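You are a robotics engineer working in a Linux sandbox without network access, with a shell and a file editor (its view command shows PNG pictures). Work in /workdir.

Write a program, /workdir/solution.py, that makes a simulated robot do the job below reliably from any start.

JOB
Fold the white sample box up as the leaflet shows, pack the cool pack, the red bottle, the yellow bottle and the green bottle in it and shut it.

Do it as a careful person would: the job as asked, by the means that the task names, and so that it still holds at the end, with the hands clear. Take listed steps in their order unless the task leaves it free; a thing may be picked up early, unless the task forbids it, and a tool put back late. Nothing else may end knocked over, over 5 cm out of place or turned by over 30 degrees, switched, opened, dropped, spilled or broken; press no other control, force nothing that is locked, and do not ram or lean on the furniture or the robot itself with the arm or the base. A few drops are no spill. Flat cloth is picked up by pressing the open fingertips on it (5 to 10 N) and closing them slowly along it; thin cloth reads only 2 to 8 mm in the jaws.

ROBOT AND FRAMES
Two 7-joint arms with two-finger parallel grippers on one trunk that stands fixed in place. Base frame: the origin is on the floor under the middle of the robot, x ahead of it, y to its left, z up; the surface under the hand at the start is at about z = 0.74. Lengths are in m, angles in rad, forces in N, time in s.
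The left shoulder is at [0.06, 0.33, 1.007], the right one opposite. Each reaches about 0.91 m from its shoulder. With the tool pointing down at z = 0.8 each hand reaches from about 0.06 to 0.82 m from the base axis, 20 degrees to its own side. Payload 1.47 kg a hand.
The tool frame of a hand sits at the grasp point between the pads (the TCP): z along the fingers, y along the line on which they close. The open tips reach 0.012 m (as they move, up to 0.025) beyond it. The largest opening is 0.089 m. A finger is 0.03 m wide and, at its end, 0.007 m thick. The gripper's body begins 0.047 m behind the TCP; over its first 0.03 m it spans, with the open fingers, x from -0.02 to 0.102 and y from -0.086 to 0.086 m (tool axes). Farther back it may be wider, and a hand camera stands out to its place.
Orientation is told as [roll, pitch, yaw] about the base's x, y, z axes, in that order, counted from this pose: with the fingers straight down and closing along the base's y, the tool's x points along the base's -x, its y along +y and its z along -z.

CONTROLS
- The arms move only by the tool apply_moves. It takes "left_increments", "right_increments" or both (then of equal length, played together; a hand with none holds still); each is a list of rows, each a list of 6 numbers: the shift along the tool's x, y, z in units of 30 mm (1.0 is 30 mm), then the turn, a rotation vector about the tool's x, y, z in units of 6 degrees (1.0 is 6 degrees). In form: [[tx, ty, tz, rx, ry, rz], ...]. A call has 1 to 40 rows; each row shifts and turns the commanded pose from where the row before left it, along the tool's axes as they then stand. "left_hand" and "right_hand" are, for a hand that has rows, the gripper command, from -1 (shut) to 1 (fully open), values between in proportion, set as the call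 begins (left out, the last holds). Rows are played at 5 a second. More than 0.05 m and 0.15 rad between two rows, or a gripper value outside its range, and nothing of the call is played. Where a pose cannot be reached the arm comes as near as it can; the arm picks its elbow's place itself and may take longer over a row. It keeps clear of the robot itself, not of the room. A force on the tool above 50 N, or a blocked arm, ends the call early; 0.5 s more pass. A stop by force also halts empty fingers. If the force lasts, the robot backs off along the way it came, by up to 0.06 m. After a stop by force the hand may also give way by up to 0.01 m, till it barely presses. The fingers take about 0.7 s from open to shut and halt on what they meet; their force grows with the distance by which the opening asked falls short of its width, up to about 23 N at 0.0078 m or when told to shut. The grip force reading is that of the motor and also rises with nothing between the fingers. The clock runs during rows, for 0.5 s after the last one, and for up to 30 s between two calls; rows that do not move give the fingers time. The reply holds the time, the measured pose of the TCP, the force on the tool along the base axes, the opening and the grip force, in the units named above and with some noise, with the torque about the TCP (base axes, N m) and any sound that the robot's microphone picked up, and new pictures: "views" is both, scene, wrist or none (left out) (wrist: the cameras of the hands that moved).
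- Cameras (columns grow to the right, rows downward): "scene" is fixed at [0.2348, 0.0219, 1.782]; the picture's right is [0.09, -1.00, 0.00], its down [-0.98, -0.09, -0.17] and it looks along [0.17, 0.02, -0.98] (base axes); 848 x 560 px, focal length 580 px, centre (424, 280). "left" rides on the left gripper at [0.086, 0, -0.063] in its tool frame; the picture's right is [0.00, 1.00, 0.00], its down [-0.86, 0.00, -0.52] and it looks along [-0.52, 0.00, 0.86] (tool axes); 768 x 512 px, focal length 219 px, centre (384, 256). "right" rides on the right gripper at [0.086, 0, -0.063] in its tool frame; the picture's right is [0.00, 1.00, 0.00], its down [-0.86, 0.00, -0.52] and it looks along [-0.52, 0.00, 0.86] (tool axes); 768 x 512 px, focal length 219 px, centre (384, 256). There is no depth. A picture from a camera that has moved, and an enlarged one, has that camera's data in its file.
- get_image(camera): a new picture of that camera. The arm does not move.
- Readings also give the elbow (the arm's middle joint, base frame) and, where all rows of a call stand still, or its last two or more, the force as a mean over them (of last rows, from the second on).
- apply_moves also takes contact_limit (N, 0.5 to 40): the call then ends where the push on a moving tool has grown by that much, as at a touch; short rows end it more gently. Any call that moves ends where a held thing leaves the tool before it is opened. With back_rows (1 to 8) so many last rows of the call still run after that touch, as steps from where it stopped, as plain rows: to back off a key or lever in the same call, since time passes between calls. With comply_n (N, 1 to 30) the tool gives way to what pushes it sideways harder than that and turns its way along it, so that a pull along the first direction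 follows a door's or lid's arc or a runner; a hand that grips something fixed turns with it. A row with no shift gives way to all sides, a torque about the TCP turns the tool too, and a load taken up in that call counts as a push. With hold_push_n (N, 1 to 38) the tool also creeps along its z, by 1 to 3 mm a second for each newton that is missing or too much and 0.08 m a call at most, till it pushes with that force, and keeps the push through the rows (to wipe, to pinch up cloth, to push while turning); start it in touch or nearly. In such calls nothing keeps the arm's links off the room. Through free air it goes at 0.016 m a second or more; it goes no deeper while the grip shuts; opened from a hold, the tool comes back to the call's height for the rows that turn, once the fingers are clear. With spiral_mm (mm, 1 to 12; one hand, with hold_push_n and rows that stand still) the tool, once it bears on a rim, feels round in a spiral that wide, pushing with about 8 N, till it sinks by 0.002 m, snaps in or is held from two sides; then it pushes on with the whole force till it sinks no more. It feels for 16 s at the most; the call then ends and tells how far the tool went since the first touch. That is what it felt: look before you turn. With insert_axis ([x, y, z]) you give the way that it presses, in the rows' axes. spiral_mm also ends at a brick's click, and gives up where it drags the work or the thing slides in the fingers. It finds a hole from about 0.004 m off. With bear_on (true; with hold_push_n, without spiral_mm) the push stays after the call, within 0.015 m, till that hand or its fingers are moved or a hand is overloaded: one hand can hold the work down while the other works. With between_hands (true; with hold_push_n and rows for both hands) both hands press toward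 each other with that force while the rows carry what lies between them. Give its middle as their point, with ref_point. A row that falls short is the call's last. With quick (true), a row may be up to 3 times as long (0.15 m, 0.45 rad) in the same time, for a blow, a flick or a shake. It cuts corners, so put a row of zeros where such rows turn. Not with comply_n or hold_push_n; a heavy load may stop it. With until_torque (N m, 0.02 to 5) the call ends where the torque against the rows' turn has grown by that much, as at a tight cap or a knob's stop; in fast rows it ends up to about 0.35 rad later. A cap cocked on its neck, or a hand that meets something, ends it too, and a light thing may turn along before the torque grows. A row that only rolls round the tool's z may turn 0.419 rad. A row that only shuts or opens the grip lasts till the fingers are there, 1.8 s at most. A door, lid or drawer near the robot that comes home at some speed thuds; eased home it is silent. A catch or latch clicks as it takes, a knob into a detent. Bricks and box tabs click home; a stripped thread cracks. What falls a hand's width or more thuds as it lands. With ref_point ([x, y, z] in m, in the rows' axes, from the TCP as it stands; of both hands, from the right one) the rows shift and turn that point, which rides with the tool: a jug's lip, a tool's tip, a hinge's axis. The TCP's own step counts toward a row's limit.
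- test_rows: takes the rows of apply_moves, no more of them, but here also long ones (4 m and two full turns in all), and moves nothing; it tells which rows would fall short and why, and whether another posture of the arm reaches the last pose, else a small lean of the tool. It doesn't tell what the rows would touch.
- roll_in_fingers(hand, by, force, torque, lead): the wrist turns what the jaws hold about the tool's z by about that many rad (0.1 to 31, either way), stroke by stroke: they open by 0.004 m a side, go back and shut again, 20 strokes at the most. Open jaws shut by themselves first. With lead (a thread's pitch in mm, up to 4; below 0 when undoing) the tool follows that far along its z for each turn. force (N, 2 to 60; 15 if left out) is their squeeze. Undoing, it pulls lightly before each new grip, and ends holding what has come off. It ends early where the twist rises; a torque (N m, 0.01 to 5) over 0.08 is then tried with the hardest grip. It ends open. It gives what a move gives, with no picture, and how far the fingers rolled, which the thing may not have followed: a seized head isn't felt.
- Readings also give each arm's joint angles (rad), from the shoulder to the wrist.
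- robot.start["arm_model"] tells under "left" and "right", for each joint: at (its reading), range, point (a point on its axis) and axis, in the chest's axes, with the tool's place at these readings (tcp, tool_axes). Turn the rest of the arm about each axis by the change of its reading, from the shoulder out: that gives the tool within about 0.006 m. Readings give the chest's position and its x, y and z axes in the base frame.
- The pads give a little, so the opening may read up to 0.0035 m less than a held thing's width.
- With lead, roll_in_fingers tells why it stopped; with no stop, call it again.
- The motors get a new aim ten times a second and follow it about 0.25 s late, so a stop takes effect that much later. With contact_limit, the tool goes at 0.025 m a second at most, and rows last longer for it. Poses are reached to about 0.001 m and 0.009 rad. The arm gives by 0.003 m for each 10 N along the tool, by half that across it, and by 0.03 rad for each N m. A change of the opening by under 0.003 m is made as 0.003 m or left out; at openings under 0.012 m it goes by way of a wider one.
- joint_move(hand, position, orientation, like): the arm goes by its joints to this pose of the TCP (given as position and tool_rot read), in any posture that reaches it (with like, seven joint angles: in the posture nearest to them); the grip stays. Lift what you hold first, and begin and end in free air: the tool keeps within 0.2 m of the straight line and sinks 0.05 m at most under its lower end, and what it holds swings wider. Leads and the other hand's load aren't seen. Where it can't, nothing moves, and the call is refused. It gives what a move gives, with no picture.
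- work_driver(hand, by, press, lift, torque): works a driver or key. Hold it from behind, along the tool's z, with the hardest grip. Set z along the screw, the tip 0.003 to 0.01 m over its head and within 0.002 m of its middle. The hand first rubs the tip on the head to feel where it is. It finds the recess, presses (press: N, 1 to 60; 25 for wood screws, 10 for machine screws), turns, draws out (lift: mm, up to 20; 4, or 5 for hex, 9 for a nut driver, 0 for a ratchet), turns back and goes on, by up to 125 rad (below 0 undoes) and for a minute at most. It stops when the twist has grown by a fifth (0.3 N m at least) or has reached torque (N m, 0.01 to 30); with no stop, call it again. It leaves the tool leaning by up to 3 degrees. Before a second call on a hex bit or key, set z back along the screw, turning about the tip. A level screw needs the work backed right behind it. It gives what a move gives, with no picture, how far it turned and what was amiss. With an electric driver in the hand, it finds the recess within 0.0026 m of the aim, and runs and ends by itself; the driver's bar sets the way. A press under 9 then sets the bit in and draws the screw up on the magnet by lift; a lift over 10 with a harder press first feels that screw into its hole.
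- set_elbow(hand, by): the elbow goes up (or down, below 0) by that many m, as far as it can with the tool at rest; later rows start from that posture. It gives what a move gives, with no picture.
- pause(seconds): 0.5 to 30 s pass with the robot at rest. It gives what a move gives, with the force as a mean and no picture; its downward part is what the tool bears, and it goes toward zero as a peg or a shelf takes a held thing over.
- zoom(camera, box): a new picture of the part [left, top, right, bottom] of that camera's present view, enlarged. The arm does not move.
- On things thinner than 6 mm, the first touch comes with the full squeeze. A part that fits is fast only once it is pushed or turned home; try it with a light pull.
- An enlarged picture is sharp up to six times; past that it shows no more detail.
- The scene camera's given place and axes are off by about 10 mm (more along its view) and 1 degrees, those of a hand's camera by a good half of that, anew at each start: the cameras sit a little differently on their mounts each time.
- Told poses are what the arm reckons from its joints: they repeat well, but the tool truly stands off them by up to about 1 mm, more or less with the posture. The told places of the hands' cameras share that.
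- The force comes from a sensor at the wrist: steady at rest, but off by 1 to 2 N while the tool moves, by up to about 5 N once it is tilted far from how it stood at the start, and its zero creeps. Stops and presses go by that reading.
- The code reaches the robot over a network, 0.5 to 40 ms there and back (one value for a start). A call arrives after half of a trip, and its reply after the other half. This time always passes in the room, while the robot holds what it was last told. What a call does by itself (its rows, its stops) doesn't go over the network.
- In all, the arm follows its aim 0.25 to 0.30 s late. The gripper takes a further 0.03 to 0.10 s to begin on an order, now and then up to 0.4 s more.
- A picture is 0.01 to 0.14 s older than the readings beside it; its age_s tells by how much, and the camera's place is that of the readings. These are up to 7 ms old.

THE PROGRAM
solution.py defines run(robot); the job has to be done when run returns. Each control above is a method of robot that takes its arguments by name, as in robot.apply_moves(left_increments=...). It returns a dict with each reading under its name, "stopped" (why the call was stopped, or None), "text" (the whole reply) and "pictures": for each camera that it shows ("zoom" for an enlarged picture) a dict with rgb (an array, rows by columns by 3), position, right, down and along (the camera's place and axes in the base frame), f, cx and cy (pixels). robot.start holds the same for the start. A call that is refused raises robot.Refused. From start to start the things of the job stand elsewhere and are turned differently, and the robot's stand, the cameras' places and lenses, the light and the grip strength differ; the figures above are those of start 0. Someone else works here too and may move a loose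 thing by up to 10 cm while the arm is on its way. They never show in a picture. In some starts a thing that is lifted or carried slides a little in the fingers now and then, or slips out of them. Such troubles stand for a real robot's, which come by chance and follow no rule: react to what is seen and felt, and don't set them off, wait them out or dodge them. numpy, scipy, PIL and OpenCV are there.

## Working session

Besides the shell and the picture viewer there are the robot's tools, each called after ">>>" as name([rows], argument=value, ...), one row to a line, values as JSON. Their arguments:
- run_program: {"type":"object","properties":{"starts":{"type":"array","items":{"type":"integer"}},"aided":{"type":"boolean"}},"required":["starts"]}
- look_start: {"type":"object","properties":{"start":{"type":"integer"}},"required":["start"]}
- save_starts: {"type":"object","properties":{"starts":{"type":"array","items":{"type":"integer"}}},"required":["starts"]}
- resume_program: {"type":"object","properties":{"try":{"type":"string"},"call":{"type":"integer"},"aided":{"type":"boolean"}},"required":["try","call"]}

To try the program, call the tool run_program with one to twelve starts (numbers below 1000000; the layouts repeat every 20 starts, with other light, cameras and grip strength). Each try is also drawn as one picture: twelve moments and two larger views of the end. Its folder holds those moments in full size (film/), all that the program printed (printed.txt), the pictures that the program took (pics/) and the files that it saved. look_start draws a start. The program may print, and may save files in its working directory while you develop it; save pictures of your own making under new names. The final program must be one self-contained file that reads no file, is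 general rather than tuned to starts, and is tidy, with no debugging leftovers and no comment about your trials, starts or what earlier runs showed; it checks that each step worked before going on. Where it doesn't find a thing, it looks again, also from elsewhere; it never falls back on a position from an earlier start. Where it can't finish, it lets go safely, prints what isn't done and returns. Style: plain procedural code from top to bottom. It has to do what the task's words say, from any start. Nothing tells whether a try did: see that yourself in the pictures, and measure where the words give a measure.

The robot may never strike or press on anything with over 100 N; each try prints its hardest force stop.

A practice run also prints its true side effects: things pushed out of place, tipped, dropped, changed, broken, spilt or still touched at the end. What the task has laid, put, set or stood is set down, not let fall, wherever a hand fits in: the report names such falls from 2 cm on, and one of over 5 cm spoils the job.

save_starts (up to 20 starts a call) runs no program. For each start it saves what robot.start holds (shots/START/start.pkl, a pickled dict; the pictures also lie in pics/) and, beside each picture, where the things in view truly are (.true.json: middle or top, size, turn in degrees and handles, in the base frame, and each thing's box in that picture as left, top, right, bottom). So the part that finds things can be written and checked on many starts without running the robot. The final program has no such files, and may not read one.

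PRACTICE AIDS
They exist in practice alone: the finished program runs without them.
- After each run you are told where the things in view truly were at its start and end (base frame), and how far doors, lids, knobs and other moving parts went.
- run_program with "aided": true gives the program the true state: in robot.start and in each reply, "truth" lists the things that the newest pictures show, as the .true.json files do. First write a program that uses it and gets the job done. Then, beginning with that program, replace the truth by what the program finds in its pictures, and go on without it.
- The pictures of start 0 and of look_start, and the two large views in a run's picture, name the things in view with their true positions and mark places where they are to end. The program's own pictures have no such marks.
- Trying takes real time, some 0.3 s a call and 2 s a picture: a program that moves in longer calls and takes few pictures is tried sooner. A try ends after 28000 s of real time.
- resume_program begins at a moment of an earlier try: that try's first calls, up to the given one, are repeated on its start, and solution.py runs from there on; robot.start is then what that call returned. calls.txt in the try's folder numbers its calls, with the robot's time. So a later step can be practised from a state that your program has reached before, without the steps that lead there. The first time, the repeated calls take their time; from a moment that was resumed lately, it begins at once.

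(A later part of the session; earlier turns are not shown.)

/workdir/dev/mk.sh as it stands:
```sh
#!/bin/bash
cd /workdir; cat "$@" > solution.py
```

View /tmp/m.png

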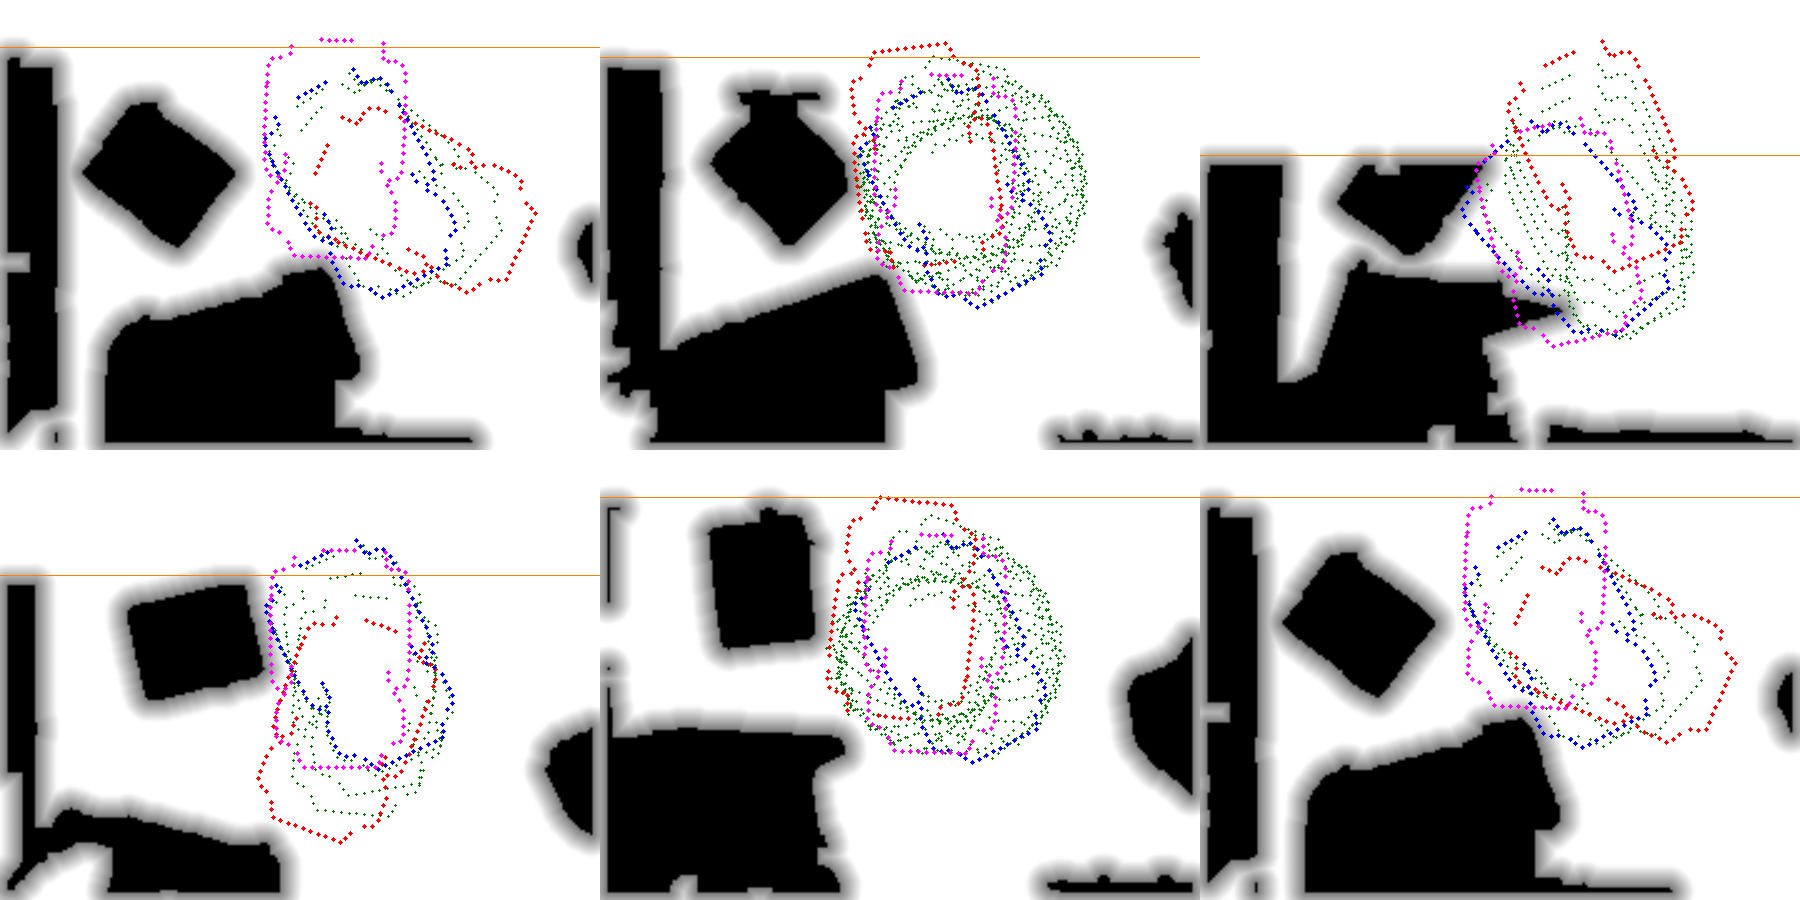

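```bash
cd /workdir; ls; wc -l src/*.py t/*.py; cat mk.sh; cat src/a_head.py src/b_model.py
```

```text
__pycache__
dev
mk.sh
pics
runs
shots
solution.py
src
start0
t
   70 src/a_head.py
   90 src/b_model.py
  188 src/c_vision.py
  216 src/d_motion.py
  136 src/e_survey.py
  160 src/f_plan.py
  226 src/g_tray.py
    8 src/y_main.py
   48 t/devlog.py
   44 t/lib.py
   10 t/r1.py
   11 t/t1.py
   16 t/t2.py
    9 t/t3.py
   13 t/t4.py
   12 t/t5.py
 1257 total
#!/bin/bash
cd /workdir; cat src/[a-y]_*.py t/devlog.py "$@" > solution.py; python3 -m py_compile solution.py && wc -l solution.py
"""Fold the sample box, pack the cool pack and the three bottles in it and shut it.

Lengths are in mm and angles in degrees, except where the robot is spoken to. Heights count from
the table. The box frame sits under the middle of the box's base: x across, y toward the lid.
"""
import re
from types import SimpleNamespace

import cv2
import numpy as np
from scipy import ndimage, sparse
from scipy.optimize import least_squares
from scipy.sparse.csgraph import dijkstra
from scipy.spatial.transform import Rotation

HANDS = ('left', 'right')
EX, EY, UP = np.eye(3)
TOOL_DOWN = np.diag([-1.0, 1.0, -1.0])
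CAMERA = np.array([86.0, 0.0, -63.0])
TABLE = 740.0
OPEN = 88.8
CARD = 3.0

S = SimpleNamespace()


class Trouble(Exception):
    """A step could not be done."""


# ---------------------------------------------------------------- geometry

def vec(*values):
    return np.array(values, float)


def unit(v):
    return np.asarray(v, float) / np.linalg.norm(v, axis=-1, keepdims=True)


def cos(degrees):
    return np.cos(np.radians(degrees))


def sin(degrees):
    return np.sin(np.radians(degrees))


def wrap(degrees):
    return (degrees + 180) % 360 - 180


def turn(axis, degrees):
    x, y, z = axis
    k = np.array([[0, -z, y], [z, 0, -x], [-y, x, 0]])
    return np.eye(3) + sin(degrees) * k + (1 - cos(degrees)) * k @ k


def axes(fingers, camera):
    """Tool axes from the way that the fingers point and the side that the camera is on."""
    z = unit(fingers)
    x = unit(camera - z * (z @ camera))
    return np.stack([x, np.cross(z, x), z], 1)


def tip_reach(gap):
    """How far the fingertips stand out beyond the TCP at this opening."""
    return np.sqrt(55 ** 2 - (gap / 2 - 9) ** 2) - 30.04


# ---------------------------------------------------------------- the box as hinged panels

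def make_panels():
    """For each panel: its parent, a point of its crease, the way out from the crease, its outline
    on the flat blank and which sides of that outline are cut edges."""
    def across(*half):
        return [(-x, y) for x, y in reversed(half)] + list(half)

    panels = {
        'base': (None, (0, 0), (0, 1), across((96.5, -69), (96.5, 69)), ()),
        'front': ('base', (0, -69), (0, -1), across((97, -69), (97, -112.2)), ()),
        'top': ('front', (0, -112.2), (0, -1), across((93.5, -112.2), (93.5, -119)), ()),
        'inner': ('top', (0, -119), (0, -1), across(
            (93.5, -119), (91, -159.3), (70.5, -159.31), (36, -159.32)), (2, 4, 7)),
        'back': ('base', (0, 69), (0, 1), across((96.5, 69), (96.5, 112)), (0, 2)),
        'lid': ('back', (0, 112), (0, 1), across((92, 112), (92, 240.3)), ()),
        'flap': ('lid', (0, 240.3), (0, 1), across((87.3, 240.3), (75.5, 274.5)), (0, 2, 3)),
    }
    for side, s in (('left', -1), ('right', 1)):
        def mirrored(*points):
            return [(s * x, y) for x, y in points]

        panels[side + ' side'] = ('base', (s * 96.5, 0), (s, 0), mirrored(
            (96.5, -65.8), (139.5, -65.8), (139.5, 65.8), (96.5, 65.8)), (1,))
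        panels[side + ' front ear'] = (side + ' side', (0, -65.8), (0, -1), mirrored(
            (99.3, -65.8), (137.6, -65.8), (137.6, -101), (127.6, -121.1), (99.3, -121.1)), (1, 2, 3))
        panels[side + ' back ear'] = (side + ' side', (0, 65.8), (0, 1), mirrored(
            (99.3, 65.8), (137.6, 65.8), (137.6, 96), (127.6, 116.4), (99.3, 116.4)), (1, 2, 3))
        panels[side + ' wing'] = ('lid', (s * 92, 0), (s, 0), mirrored(
            (92, 118.3), (98.8, 119.8), (106.4, 124.3), (113, 132), (120.8, 143.8), (127, 156.5), (127, 220),
            (92, 233.3)), (2, 3, 4, 5, 6))
    return panels


def make_rims():
    """Points along both rims of every cut edge: panel, place, direction, way out and face."""
    rims = []
    for index, (_, _, _, outline, cuts) in enumerate(PANELS.values()):
        corners = np.array([(x, y, CARD / 2) for x, y in outline])
        for side in cuts:
            a, b = corners[side], corners[(side + 1) % len(corners)]
            along = unit(b - a)
            out = np.cross(along, UP)
            out *= np.sign(out @ (a - corners.mean(0)))
            count = int(np.linalg.norm(b - a) / 4)
            for share in (np.arange(count) + 1) / (count + 1):
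                for face in (UP, -UP):
                    rims.append((index, a + share * (b - a) + face * CARD / 2, along, out, face))
    return [np.array(column) for column in zip(*rims)]


PANELS = make_panels()
RIM_PANEL, *RIMS = make_rims()


def panel_frames(box):
    """Rotation and offset that take each panel from the flat blank to where it is on the table."""
    frames = {}
    for name, (parent, crease, out, _, _) in PANELS.items():
        if parent is None:
            frames[name] = turn(UP, box['yaw']), vec(box['x'], box['y'], 0)
            continue
        rot, offset = frames[parent]
        fold = turn((out[1], -out[0], 0), box.get(name, 0))
        pivot = vec(*crease, CARD / 2)
        frames[name] = rot @ fold, rot @ (pivot - fold @ pivot) + offset
    return frames


def placed_rims(box):
    rots, offsets = (np.array(part)[RIM_PANEL] for part in zip(*panel_frames(box).values()))
    point, along, out, face = (np.einsum('nij,nj->ni', rots, v) for v in RIMS)
    return point + offsets, along, out, face


def hidden_by_card(box, points, eye):
    hidden = np.zeros(len(points), bool)
    for index, (name, (rot, offset)) in enumerate(panel_frames(box).items()):
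        local = (points - offset) @ rot
        ray = unit((eye - points) @ rot)
        distance = (CARD / 2 - local[:, 2]) / (ray[:, 2] + 1e-9)
        hit = local[:, :2] + distance[:, None] * ray[:, :2]
        corners = np.array(PANELS[name][3], float)
        sides = np.roll(corners, -1, 0) - corners
        way = hit[:, None] - corners
        cross = sides[:, 0] * way[..., 1] - sides[:, 1] * way[..., 0]
        hidden |= (distance > 2) & (RIM_PANEL != index) & ((cross > 0).all(1) | (cross < 0).all(1))
    return hidden
```

```bash
cd /workdir; cat src/c_vision.py src/d_motion.py
```

```text
# ---------------------------------------------------------------- pictures

def camera(view, mounts=None):
    """Place and axes of a view's camera, corrected for how it truly sits on its mount."""
    error = [(mounts or S.mounts)[view.hand, k] for k in range(6)]
    return (view.position + view.axes @ error[:3],
            view.axes @ Rotation.from_rotvec(np.radians(error[3:])).as_matrix())


def project(view, points, mounts=None):
    eye, rot = camera(view, mounts)
    local = (points - eye) @ rot
    return view.centre + view.f * local[..., :2] / np.maximum(local[..., 2:], 1)


def on_plane(view, pixels, height):
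    eye, rot = camera(view)
    rays = np.concatenate([(pixels - view.centre) / view.f, np.ones_like(pixels[..., :1])], -1) @ rot.T
    return eye + rays * (height - eye[2]) / np.minimum(rays[..., 2:], -1e-3)


def sample(image, pixels):
    """The image at these pixels, 0 outside it."""
    pixels = np.asarray(pixels, np.float32) - 0.5
    grid = pixels.reshape(len(pixels), -1, 2)
    return cv2.remap(image, grid, None, cv2.INTER_LINEAR).reshape(pixels.shape[:-1] + image.shape[2:])


def hand_balls(reply, hand):
    """Balls (middle, radius) that together cover a hand and its wrist."""
    gap = 1000 * reply[hand + '_finger_gap']
    tip = tip_reach(gap)
    balls = [((x, s * (gap / 2 + 5), tip - back), 10)
             for s in (-1, 1) for x in (-11, 0, 11) for back in range(4, 50, 9)]
    balls += [((0, s * (gap / 2 + 10 + share * (36 - gap / 2)), tip - 48 - 20 * share), 19)
              for s in (-1, 1) for share in (0, 0.5, 1)]
    balls += [((0, y, -70), 30) for y in (-40, -20, 0, 20, 40)]
    balls += [((x, 0, z), 50) for x, z in ((0, -100), (55, -100), (0, -150), (0, -200), (0, -250))]
    position, rot = read_pose(reply, hand)
    return [(position + rot @ middle, radius) for middle, radius in balls]


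def make_view(reply, hand, key=None):
    """A hand camera's picture, with a mask of the part that the hands leave clear."""
    picture = reply['pictures'][key or hand]
    rgb = np.asarray(picture['rgb'])
    position, rot = read_pose(reply, hand)
    view = SimpleNamespace(
        hand=hand, rgb=rgb, f=picture['f'], centre=vec(picture['cx'], picture['cy']),
        position=position + rot @ CAMERA,
        axes=np.stack([picture['right'], picture['down'], picture['along']], 1),
        light=np.log(cv2.GaussianBlur(rgb.astype(np.float32), (0, 0), 0.6) + 25))
    eye, rot = camera(view)
    rows, columns = np.mgrid[2:rgb.shape[0]:4, 2:rgb.shape[1]:4]
    rays = unit(np.dstack([columns - view.centre[0], rows - view.centre[1], np.full(rows.shape, view.f)]))
    clear = rays[..., 1] < 0.78 * rays[..., 2]
    for owner in HANDS:
        for middle, radius in hand_balls(reply, owner)[:-5 if owner == hand else None]:
            way = (middle - eye) @ rot
            clear &= rays @ way < np.sqrt(max(way @ way - (radius + S.mount_doubt) ** 2, 0))
    clear[[0, -1]] = clear[:, [0, -1]] = False
    view.clear = cv2.resize(clear.astype(np.float32), rgb.shape[1::-1])
    return view


# ---------------------------------------------------------------- finding the box

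def rims_in_view(view, box, mounts=None):
    """The rim points that a view shows, and for each the way in the picture across its edge and
    whether the dark cut face shows on that side."""
    point, along, out, face = placed_rims(box)
    eye, _ = camera(view, mounts)
    sight = unit(eye - point)
    pixel = project(view, point, mounts)
    across = unit(project(view, point + along, mounts) - pixel + 1e-9)[:, ::-1] * (1, -1)
    width = ((project(view, point - face * CARD, mounts) - pixel) * across).sum(1)
    across *= np.where(width < 0, -1, 1)[:, None]
    dark = ((sight * out).sum(1) > 0) & (abs(width) > 0.7)
    shown = dark | ((sight * face).sum(1) > 0)
    shown &= (abs((sight * along).sum(1)) < 0.93) & ~hidden_by_card(box, point, eye)
    return shown, pixel, across, dark


def edge_maps(view, slack):
    """For eight directions, how clearly an edge of that direction lies within slack pixels."""
    gx, gy = (cv2.Sobel(view.light, -1, *order) / 8 for order in ((1, 0), (0, 1)))
    xx, yy, xy = (cv2.GaussianBlur((a * b).mean(2), (0, 0), 1.0) for a, b in ((gx, gx), (gy, gy), (gx, gy)))
    energy = np.hypot(xx - yy, 2 * xy)
    strength = np.clip((np.sqrt(energy) - 0.012) / 0.03, 0, 1) * view.clear
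    direction = np.arctan2(2 * xy, xx - yy)
    disc = cv2.getStructuringElement(cv2.MORPH_ELLIPSE, (2 * slack + 1, 2 * slack + 1))
    maps = np.array([cv2.GaussianBlur(cv2.dilate(
        strength * np.maximum(np.cos(direction - np.float32(k * np.pi / 4)), 0) ** 2, disc), (0, 0), slack / 2)
        for k in range(8)])
    return maps - 0.8 * maps.mean(0)


def edge_score(view, maps, points, along):
    """The summed edge evidence for each set of points, which run in these directions."""
    pixel = project(view, points)
    way = project(view, points + along) - pixel
    kind = np.round(np.arctan2(way[..., 0], -way[..., 1]) * 8 / np.pi).astype(int) % 8
    column, row = np.clip(pixel, 0, np.array(maps.shape[:0:-1]) - 1).astype(int).T
    return maps[kind, row.T, column.T].sum(-1)


def search_box(views, box, spread, turning, step):
    """The likeliest places of a box of this shape, up to spread and turning away from its own."""
    maps = [edge_maps(view, max(2, round(0.7 * step * view.f / camera(view)[0][2]))) for view in views]
    shown = np.any([rims_in_view(view, box)[0] for view in views], 0)
    keep = np.flatnonzero(shown & (RIMS[3][:, 2] > 0) | shown & ~np.roll(shown, 1))[::3]
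    points, along = (part[keep] for part in placed_rims(box)[:2])
    pivot = points.mean(0) * (1, 1, 0)
    shifts = np.arange(-spread, spread + 1, step)
    shifts = np.stack(np.meshgrid(shifts, shifts, [0], indexing='ij'), -1).reshape(-1, 1, 3)
    turns = np.arange(-turning, turning + 0.1, step / 2.5)
    scores = np.array([sum(edge_score(view, m, (points - pivot) @ turn(UP, t).T + pivot + shifts,
                                      along @ turn(UP, t).T) for view, m in zip(views, maps)) for t in turns])
    cube = scores.reshape(len(turns), *[round(len(shifts) ** 0.5)] * 2)
    peaks = np.flatnonzero(cube == ndimage.maximum_filter(cube, 5))
    for peak in peaks[np.argsort(-scores.flat[peaks])][:4]:
        t, shift = turns[peak // len(shifts)], shifts[peak % len(shifts), 0]
        x, y, _ = turn(UP, t) @ (vec(box['x'], box['y'], 0) - pivot) + pivot + shift
        yield dict(box, x=x, y=y, yaw=wrap(box['yaw'] + t))


def match_edges(view, box, mounts, reach):
    """For each rim point in view, the likeliest edge within reach pixels across it."""
    shown, pixel, across, dark = rims_in_view(view, box, mounts)
    index = np.flatnonzero(shown & (sample(view.clear, pixel) > 0.99))
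    if not len(index):
        return index, pixel[index], across[index], np.zeros(0)
    pixel, across, dark = pixel[index], across[index], dark[index]
    steps = np.arange(-reach - 1, reach + 1.1, 0.5)
    strip = pixel[:, None, None] + steps[:, None, None] * across[:, None, None]
    strip = strip + np.arange(-2, 3)[:, None] * (across[:, ::-1] * (1, -1))[:, None, None]
    profile = sample(view.light, strip).mean(2)
    slope, steps = profile[:, 2:] - profile[:, :-2], steps[1:-1]
    strength = np.where(dark[:, None], -slope.mean(2), np.sqrt((slope ** 2).mean(2)))
    strength[sample(view.clear, strip[:, 1:-1, 2]) < 0.99] = 0
    left, middle, right = strength[:, :-2], strength[:, 1:-1], strength[:, 2:]
    merit = (middle >= left) * (middle > right) * np.sqrt(np.maximum(middle - 0.012, 0))
    merit *= np.exp(-(steps[1:-1] / reach) ** 2)
    best = np.arange(len(index)), merit.argmax(1)
    fine = 0.25 * (left - right)[best] / np.minimum((left - 2 * middle + right)[best], -1e-6)
    found = pixel + across * (steps[1:-1][best[1]] + np.clip(fine, -0.5, 0.5))[:, None]
    return index, found, across, (merit[best] > 0) * np.clip((middle[best] - 0.012) / 0.03, 0, 1)


def fit_box(views, box, doubt, reaches=(8, 6, 4, 3, 2, 2)):
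    """Move the box's place, its folds or the cameras' mounts, each as far as its doubt suggests,
    till the rims lie on the pictures' edges. 'seen' tells which share of them then do, 'merit' how
    many more than by chance."""
    prior = {**S.mounts, **box}
    keys, spread = list(doubt), np.array(list(doubt.values()), float)

    def varied(change):
        return {**prior, **{k: prior.get(k, 0) + c for k, c in zip(keys, change * spread)}}

    def misses(change):
        state = varied(change)
        points = placed_rims(state)[0]
        return np.concatenate([((project(view, points[index], state) - found) * across).sum(1)
                               for view, (index, found, across, _) in zip(views, matches)])

    change = np.zeros(len(keys))
    for reach in reaches:
        matches = [match_edges(view, varied(change), varied(change), reach) for view in views]
        strength = np.concatenate([match[3] for match in matches])
        miss = misses(change)
        slopes = np.zeros((len(miss), len(keys)))
        for k, nudge in enumerate(np.eye(len(keys)) / 1000):
            slopes[:, k] = 1000 * (misses(change + nudge) - miss)
        step = np.zeros(len(keys))
        for _ in range(8):
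            weight = 0.5 * strength / (1 + ((miss + slopes @ step) / (0.35 * reach)) ** 2) ** 2
            step = -np.linalg.solve(slopes.T * weight @ slopes + np.eye(len(keys)),
                                    slopes.T * weight @ miss + change)
        change = change + step
    state = varied(change)
    good = strength * (abs(misses(change)) < 1)
    return {**state, 'seen': good.sum() / max(len(good), 1), 'merit': (good - 0.3).sum()}


def merit_of(views, box):
    return fit_box(views, box, {}, (2,))['merit']


# ---------------------------------------------------------------- the arms

JOINT_GIVE = vec(0.9, 0.78, 1.05, 1.25, 0.8, 1.2, 1.0) * 1e-6


def read_pose(reply, hand):
    rot = Rotation.from_euler('xyz', reply[hand + '_tool_rot']).as_matrix() @ TOOL_DOWN
    return 1000 * np.array(reply[hand + '_position']) - UP * TABLE, rot


def read_arm(start, hand):
    model, chest = start['arm_model'][hand], np.array(start['chest axes'])
    origin = 1000 * np.array(start['chest position']) - UP * TABLE
    return SimpleNamespace(
        at=np.array(model['at']), limits=np.array(model['range']).T,
        points=origin + 1000 * np.array(model['point']) @ chest, axes=unit(np.array(model['axis']) @ chest),
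        tcp=origin + 1000 * np.array(model['tcp']) @ chest,
        rot=Rotation.from_matrix((np.array(model['tool_axes']) @ chest).T).as_matrix())


def arm_at(hand, joints):
    """The tool's pose at these joint angles, and the place and direction of each joint's axis."""
    arm, rot, offset = S.arms[hand], np.eye(3), np.zeros(3)
    points, directions = np.zeros((2, 7, 3))
    for k in range(7):
        points[k], directions[k] = rot @ arm.points[k] + offset, rot @ arm.axes[k]
        rot = rot @ turn(arm.axes[k], np.degrees(joints[k] - arm.at[k]))
        offset = points[k] - rot @ arm.points[k]
    return rot @ arm.tcp + offset, rot @ arm.rot, points, directions


def posture_for(hand, pose):
    """Joint angles with the elbow up that reach the pose, or None."""
    arm = S.arms[hand]
    way = pose[0] - arm.points[0]
    easy = vec(np.arctan2(way[1], way[0]) * arm.axes[0][2], 0, 0, 1.8, 0, 1.3, 0)
    for roll in (0, -2, 2):
        joints = easy + roll * np.eye(7)[6]
        for count in range(50):
            position, rot, points, directions = arm_at(hand, joints)
            miss = np.r_[(pose[0] - position) / 1000, 0.2 * Rotation.from_matrix(pose[1] @ rot.T).as_rotvec()]
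            slopes = np.vstack([np.cross(directions, position - points).T / 1000, 0.2 * directions.T])
            inverse = slopes.T @ np.linalg.inv(slopes @ slopes.T + 1e-4 * np.eye(6))
            step = inverse @ miss * min(1, 0.1 / np.linalg.norm(miss))
            if count < 35:
                step += (np.eye(7) - inverse @ slopes) @ ((easy - joints) * (0, 0.05, 0.3, 0, 0.1, 0.05, 0.02))
            joints = np.clip(joints + step * 0.4 / max(0.4, abs(step).max()),
                             arm.limits[0] + 0.15, arm.limits[1] - 0.15)
        if np.linalg.norm(miss) < 1e-3 and joints[3] > 0.55:
            return joints
    return None


def give(hand):
    """How far the fingertips yield for each newton, in the box's axes."""
    position, rot, points, directions = arm_at(hand, S.last[hand + '_joint angles'])
    levers = np.cross(directions, position + 24 * rot[:, 2] - points).T
    world = levers * JOINT_GIVE @ levers.T + 0.19 * np.eye(3) + 0.08 * np.outer(rot[:, 2], rot[:, 2])
    return box_axes().T @ world @ box_axes()


def box_axes():
    return turn(UP, S.box['yaw'])


def on_box(tip, rot, gap=0.0, point=(0, 0), box=None):
    """The pose that puts a point at the level of the fingertips at tip; all in the box's frame."""
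    box = box or S.box
    frame = turn(UP, box['yaw'])
    return vec(box['x'], box['y'], 0) + frame @ (tip - rot @ vec(*point, tip_reach(gap))), frame @ rot


def shifted(hand, by):
    position, rot = S.aim[hand]
    return position + box_axes() @ by, rot


def opening(hand):
    return 1000 * S.last[hand + '_finger_gap']


def fingertips(hand):
    position, rot = read_pose(S.last, hand)
    return (position + rot[:, 2] * tip_reach(opening(hand)) - (S.box['x'], S.box['y'], 0)) @ box_axes()


def aimed_tips(hand):
    position, rot = S.aim[hand]
    return (position + rot[:, 2] * tip_reach(0) - (S.box['x'], S.box['y'], 0)) @ box_axes()


def force(hand):
    return np.array(S.last.get(hand + '_mean force', S.last[hand + '_force'])) @ box_axes()


def other(hand):
    return HANDS[hand == 'left']


def take_reply(reply):
    S.last = reply
    S.clicks += str(reply.get('heard', '')).count('click')
    return reply


def between(a, b, share):
    swing = Rotation.from_matrix(a[1].T @ b[1]).as_rotvec()
    return a[0] + share * (b[0] - a[0]), a[1] @ Rotation.from_rotvec(share * swing).as_matrix()


def increment(a, b):
    swing = Rotation.from_matrix(a[1].T @ b[1]).as_rotvec(degrees=True)
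    return np.r_[(b[0] - a[0]) @ a[1] / 30, swing / 6]


def move(paths, grips=None, step=30, swing=7, settle=0, touch=None, carrying=False):
    """Take the hands through their poses together, by at most step and swing a row, and set the
    openings in grips. True if the end was reached, False if a touch or a lost load came first."""
    grips = grips or {}
    paths = {hand: [path] if isinstance(path, tuple) else list(path) for hand, path in paths.items()}
    paths.update({hand: [S.aim[hand]] for hand in grips if hand not in paths})
    rows = [dict(S.aim)]
    for k in range(max(map(len, paths.values()))):
        last, goal = rows[-1], {hand: path[min(k, len(path) - 1)] for hand, path in paths.items()}
        parts = np.array([increment(last[hand], goal[hand]).reshape(2, 3) for hand in goal])
        count = max(1, int(np.ceil((np.linalg.norm(parts, axis=2) * (30 / step, 6 / swing)).max() - 1e-6)))
        rows += [{**last, **{hand: between(last[hand], goal[hand], (n + 1) / count) for hand in goal}}
                 for n in range(count)]
    rows = rows[1:] + rows[-1:] * settle
    moving = list(paths)
    for _ in range(len(rows) + 3):
        part = [S.aim] + rows[:40]
        order = {hand + '_increments': [increment(a[hand], b[hand]).tolist() for a, b in zip(part, part[1:])]
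                 for hand in moving}
        order.update({hand + '_hand': float(np.clip(2 * gap / OPEN - 1, -1, 1)) for hand, gap in grips.items()})
        if touch:
            order['contact_limit'] = touch
        stopped = take_reply(S.robot.apply_moves(**order))['stopped']
        if not stopped:
            S.aim, rows = dict(part[-1]), rows[40:]
            if not rows:
                return True
            continue
        S.aim = {hand: read_pose(S.last, hand) for hand in HANDS}
        let_go = 'left the tool' in stopped
        if not let_go and not touch:
            raise Trouble('an arm was stopped: ' + stopped)
        if carrying or not let_go:
            return False
        row = re.search(r'row (\d+)', stopped)
        rows, moving = rows[min(int(row[1]) if row else 40, len(rows)) - 1:], HANDS
        rows.insert(0, {hand: between(S.aim[hand], rows[0][hand], 0.5) for hand in HANDS})
    raise Trouble('an arm keeps being stopped')


def go(hand, path, gap=None, **how):
    return move({hand: path}, None if gap is None else {hand: gap}, **how)


def grip(hand, gap, settle=3):
    move({}, {hand: gap}, settle=settle)


def lower(hand, pose):
    """Go down gently to a pose in free air."""
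    if not go(hand, pose, step=20, settle=2, touch=6):
        go(hand, shifted(hand, UP * 25))
        raise Trouble(f'the {hand} hand met something on its way down')


def swing_to(hand, pose):
    """Go by the joints to a pose high above the table, with the elbow up."""
    joints = posture_for(hand, pose)
    if joints is None:
        raise Trouble(f'the {hand} arm cannot reach that far')
    reply = take_reply(S.robot.joint_move(
        hand=hand, position=((pose[0] + UP * TABLE) / 1000).tolist(), like=joints.tolist(),
        orientation=Rotation.from_matrix(pose[1] @ TOOL_DOWN).as_euler('xyz').tolist()))
    S.aim[hand] = pose
    if reply['stopped']:
        S.aim = {hand: read_pose(reply, hand) for hand in HANDS}
        raise Trouble('an arm was stopped: ' + reply['stopped'])


def heading(v):
    return np.degrees(np.arctan2(v[1], v[0]))


def toward(degrees):
    return vec(cos(degrees), sin(degrees), 0)


def roll_of(hand, pose):
    """How far the camera's side is turned from pointing away from the shoulder."""
    side = pose[1][:, 0] - pose[1][2, 0] * (pose[1][:, 2] - UP) / (pose[1][2, 2] - 1)
    return wrap(heading(side) - heading(pose[0] - S.arms[hand].points[0]))


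def way_to(hand, pose, clear):
    """Poses that take a hand up to where its fingertips are clear, across and down to pose, without
    turning its wrist through the limit."""
    start, end = ((position + UP * max(0, clear + 24 - position[2]), rot) for position, rot in (S.aim[hand], pose))
    middle = between(start, end, 0.5)
    if abs(roll_of(hand, end) - roll_of(hand, start)) > 150:
        roll = (roll_of(hand, end) + roll_of(hand, start)) / 2
        middle = middle[0], axes(-UP, toward(heading(middle[0] - S.arms[hand].points[0]) + roll))
    return [start, middle, end, pose]


def travel(poses, clear, grips=None):
    move({hand: way_to(hand, pose, clear) for hand, pose in poses.items()}, grips, step=35, swing=8, settle=1)
    for hand, pose in poses.items():
        if np.linalg.norm(increment(read_pose(S.last, hand), pose)) > 0.3:
            raise Trouble(f'the {hand} arm fell short of where it had to be')
```

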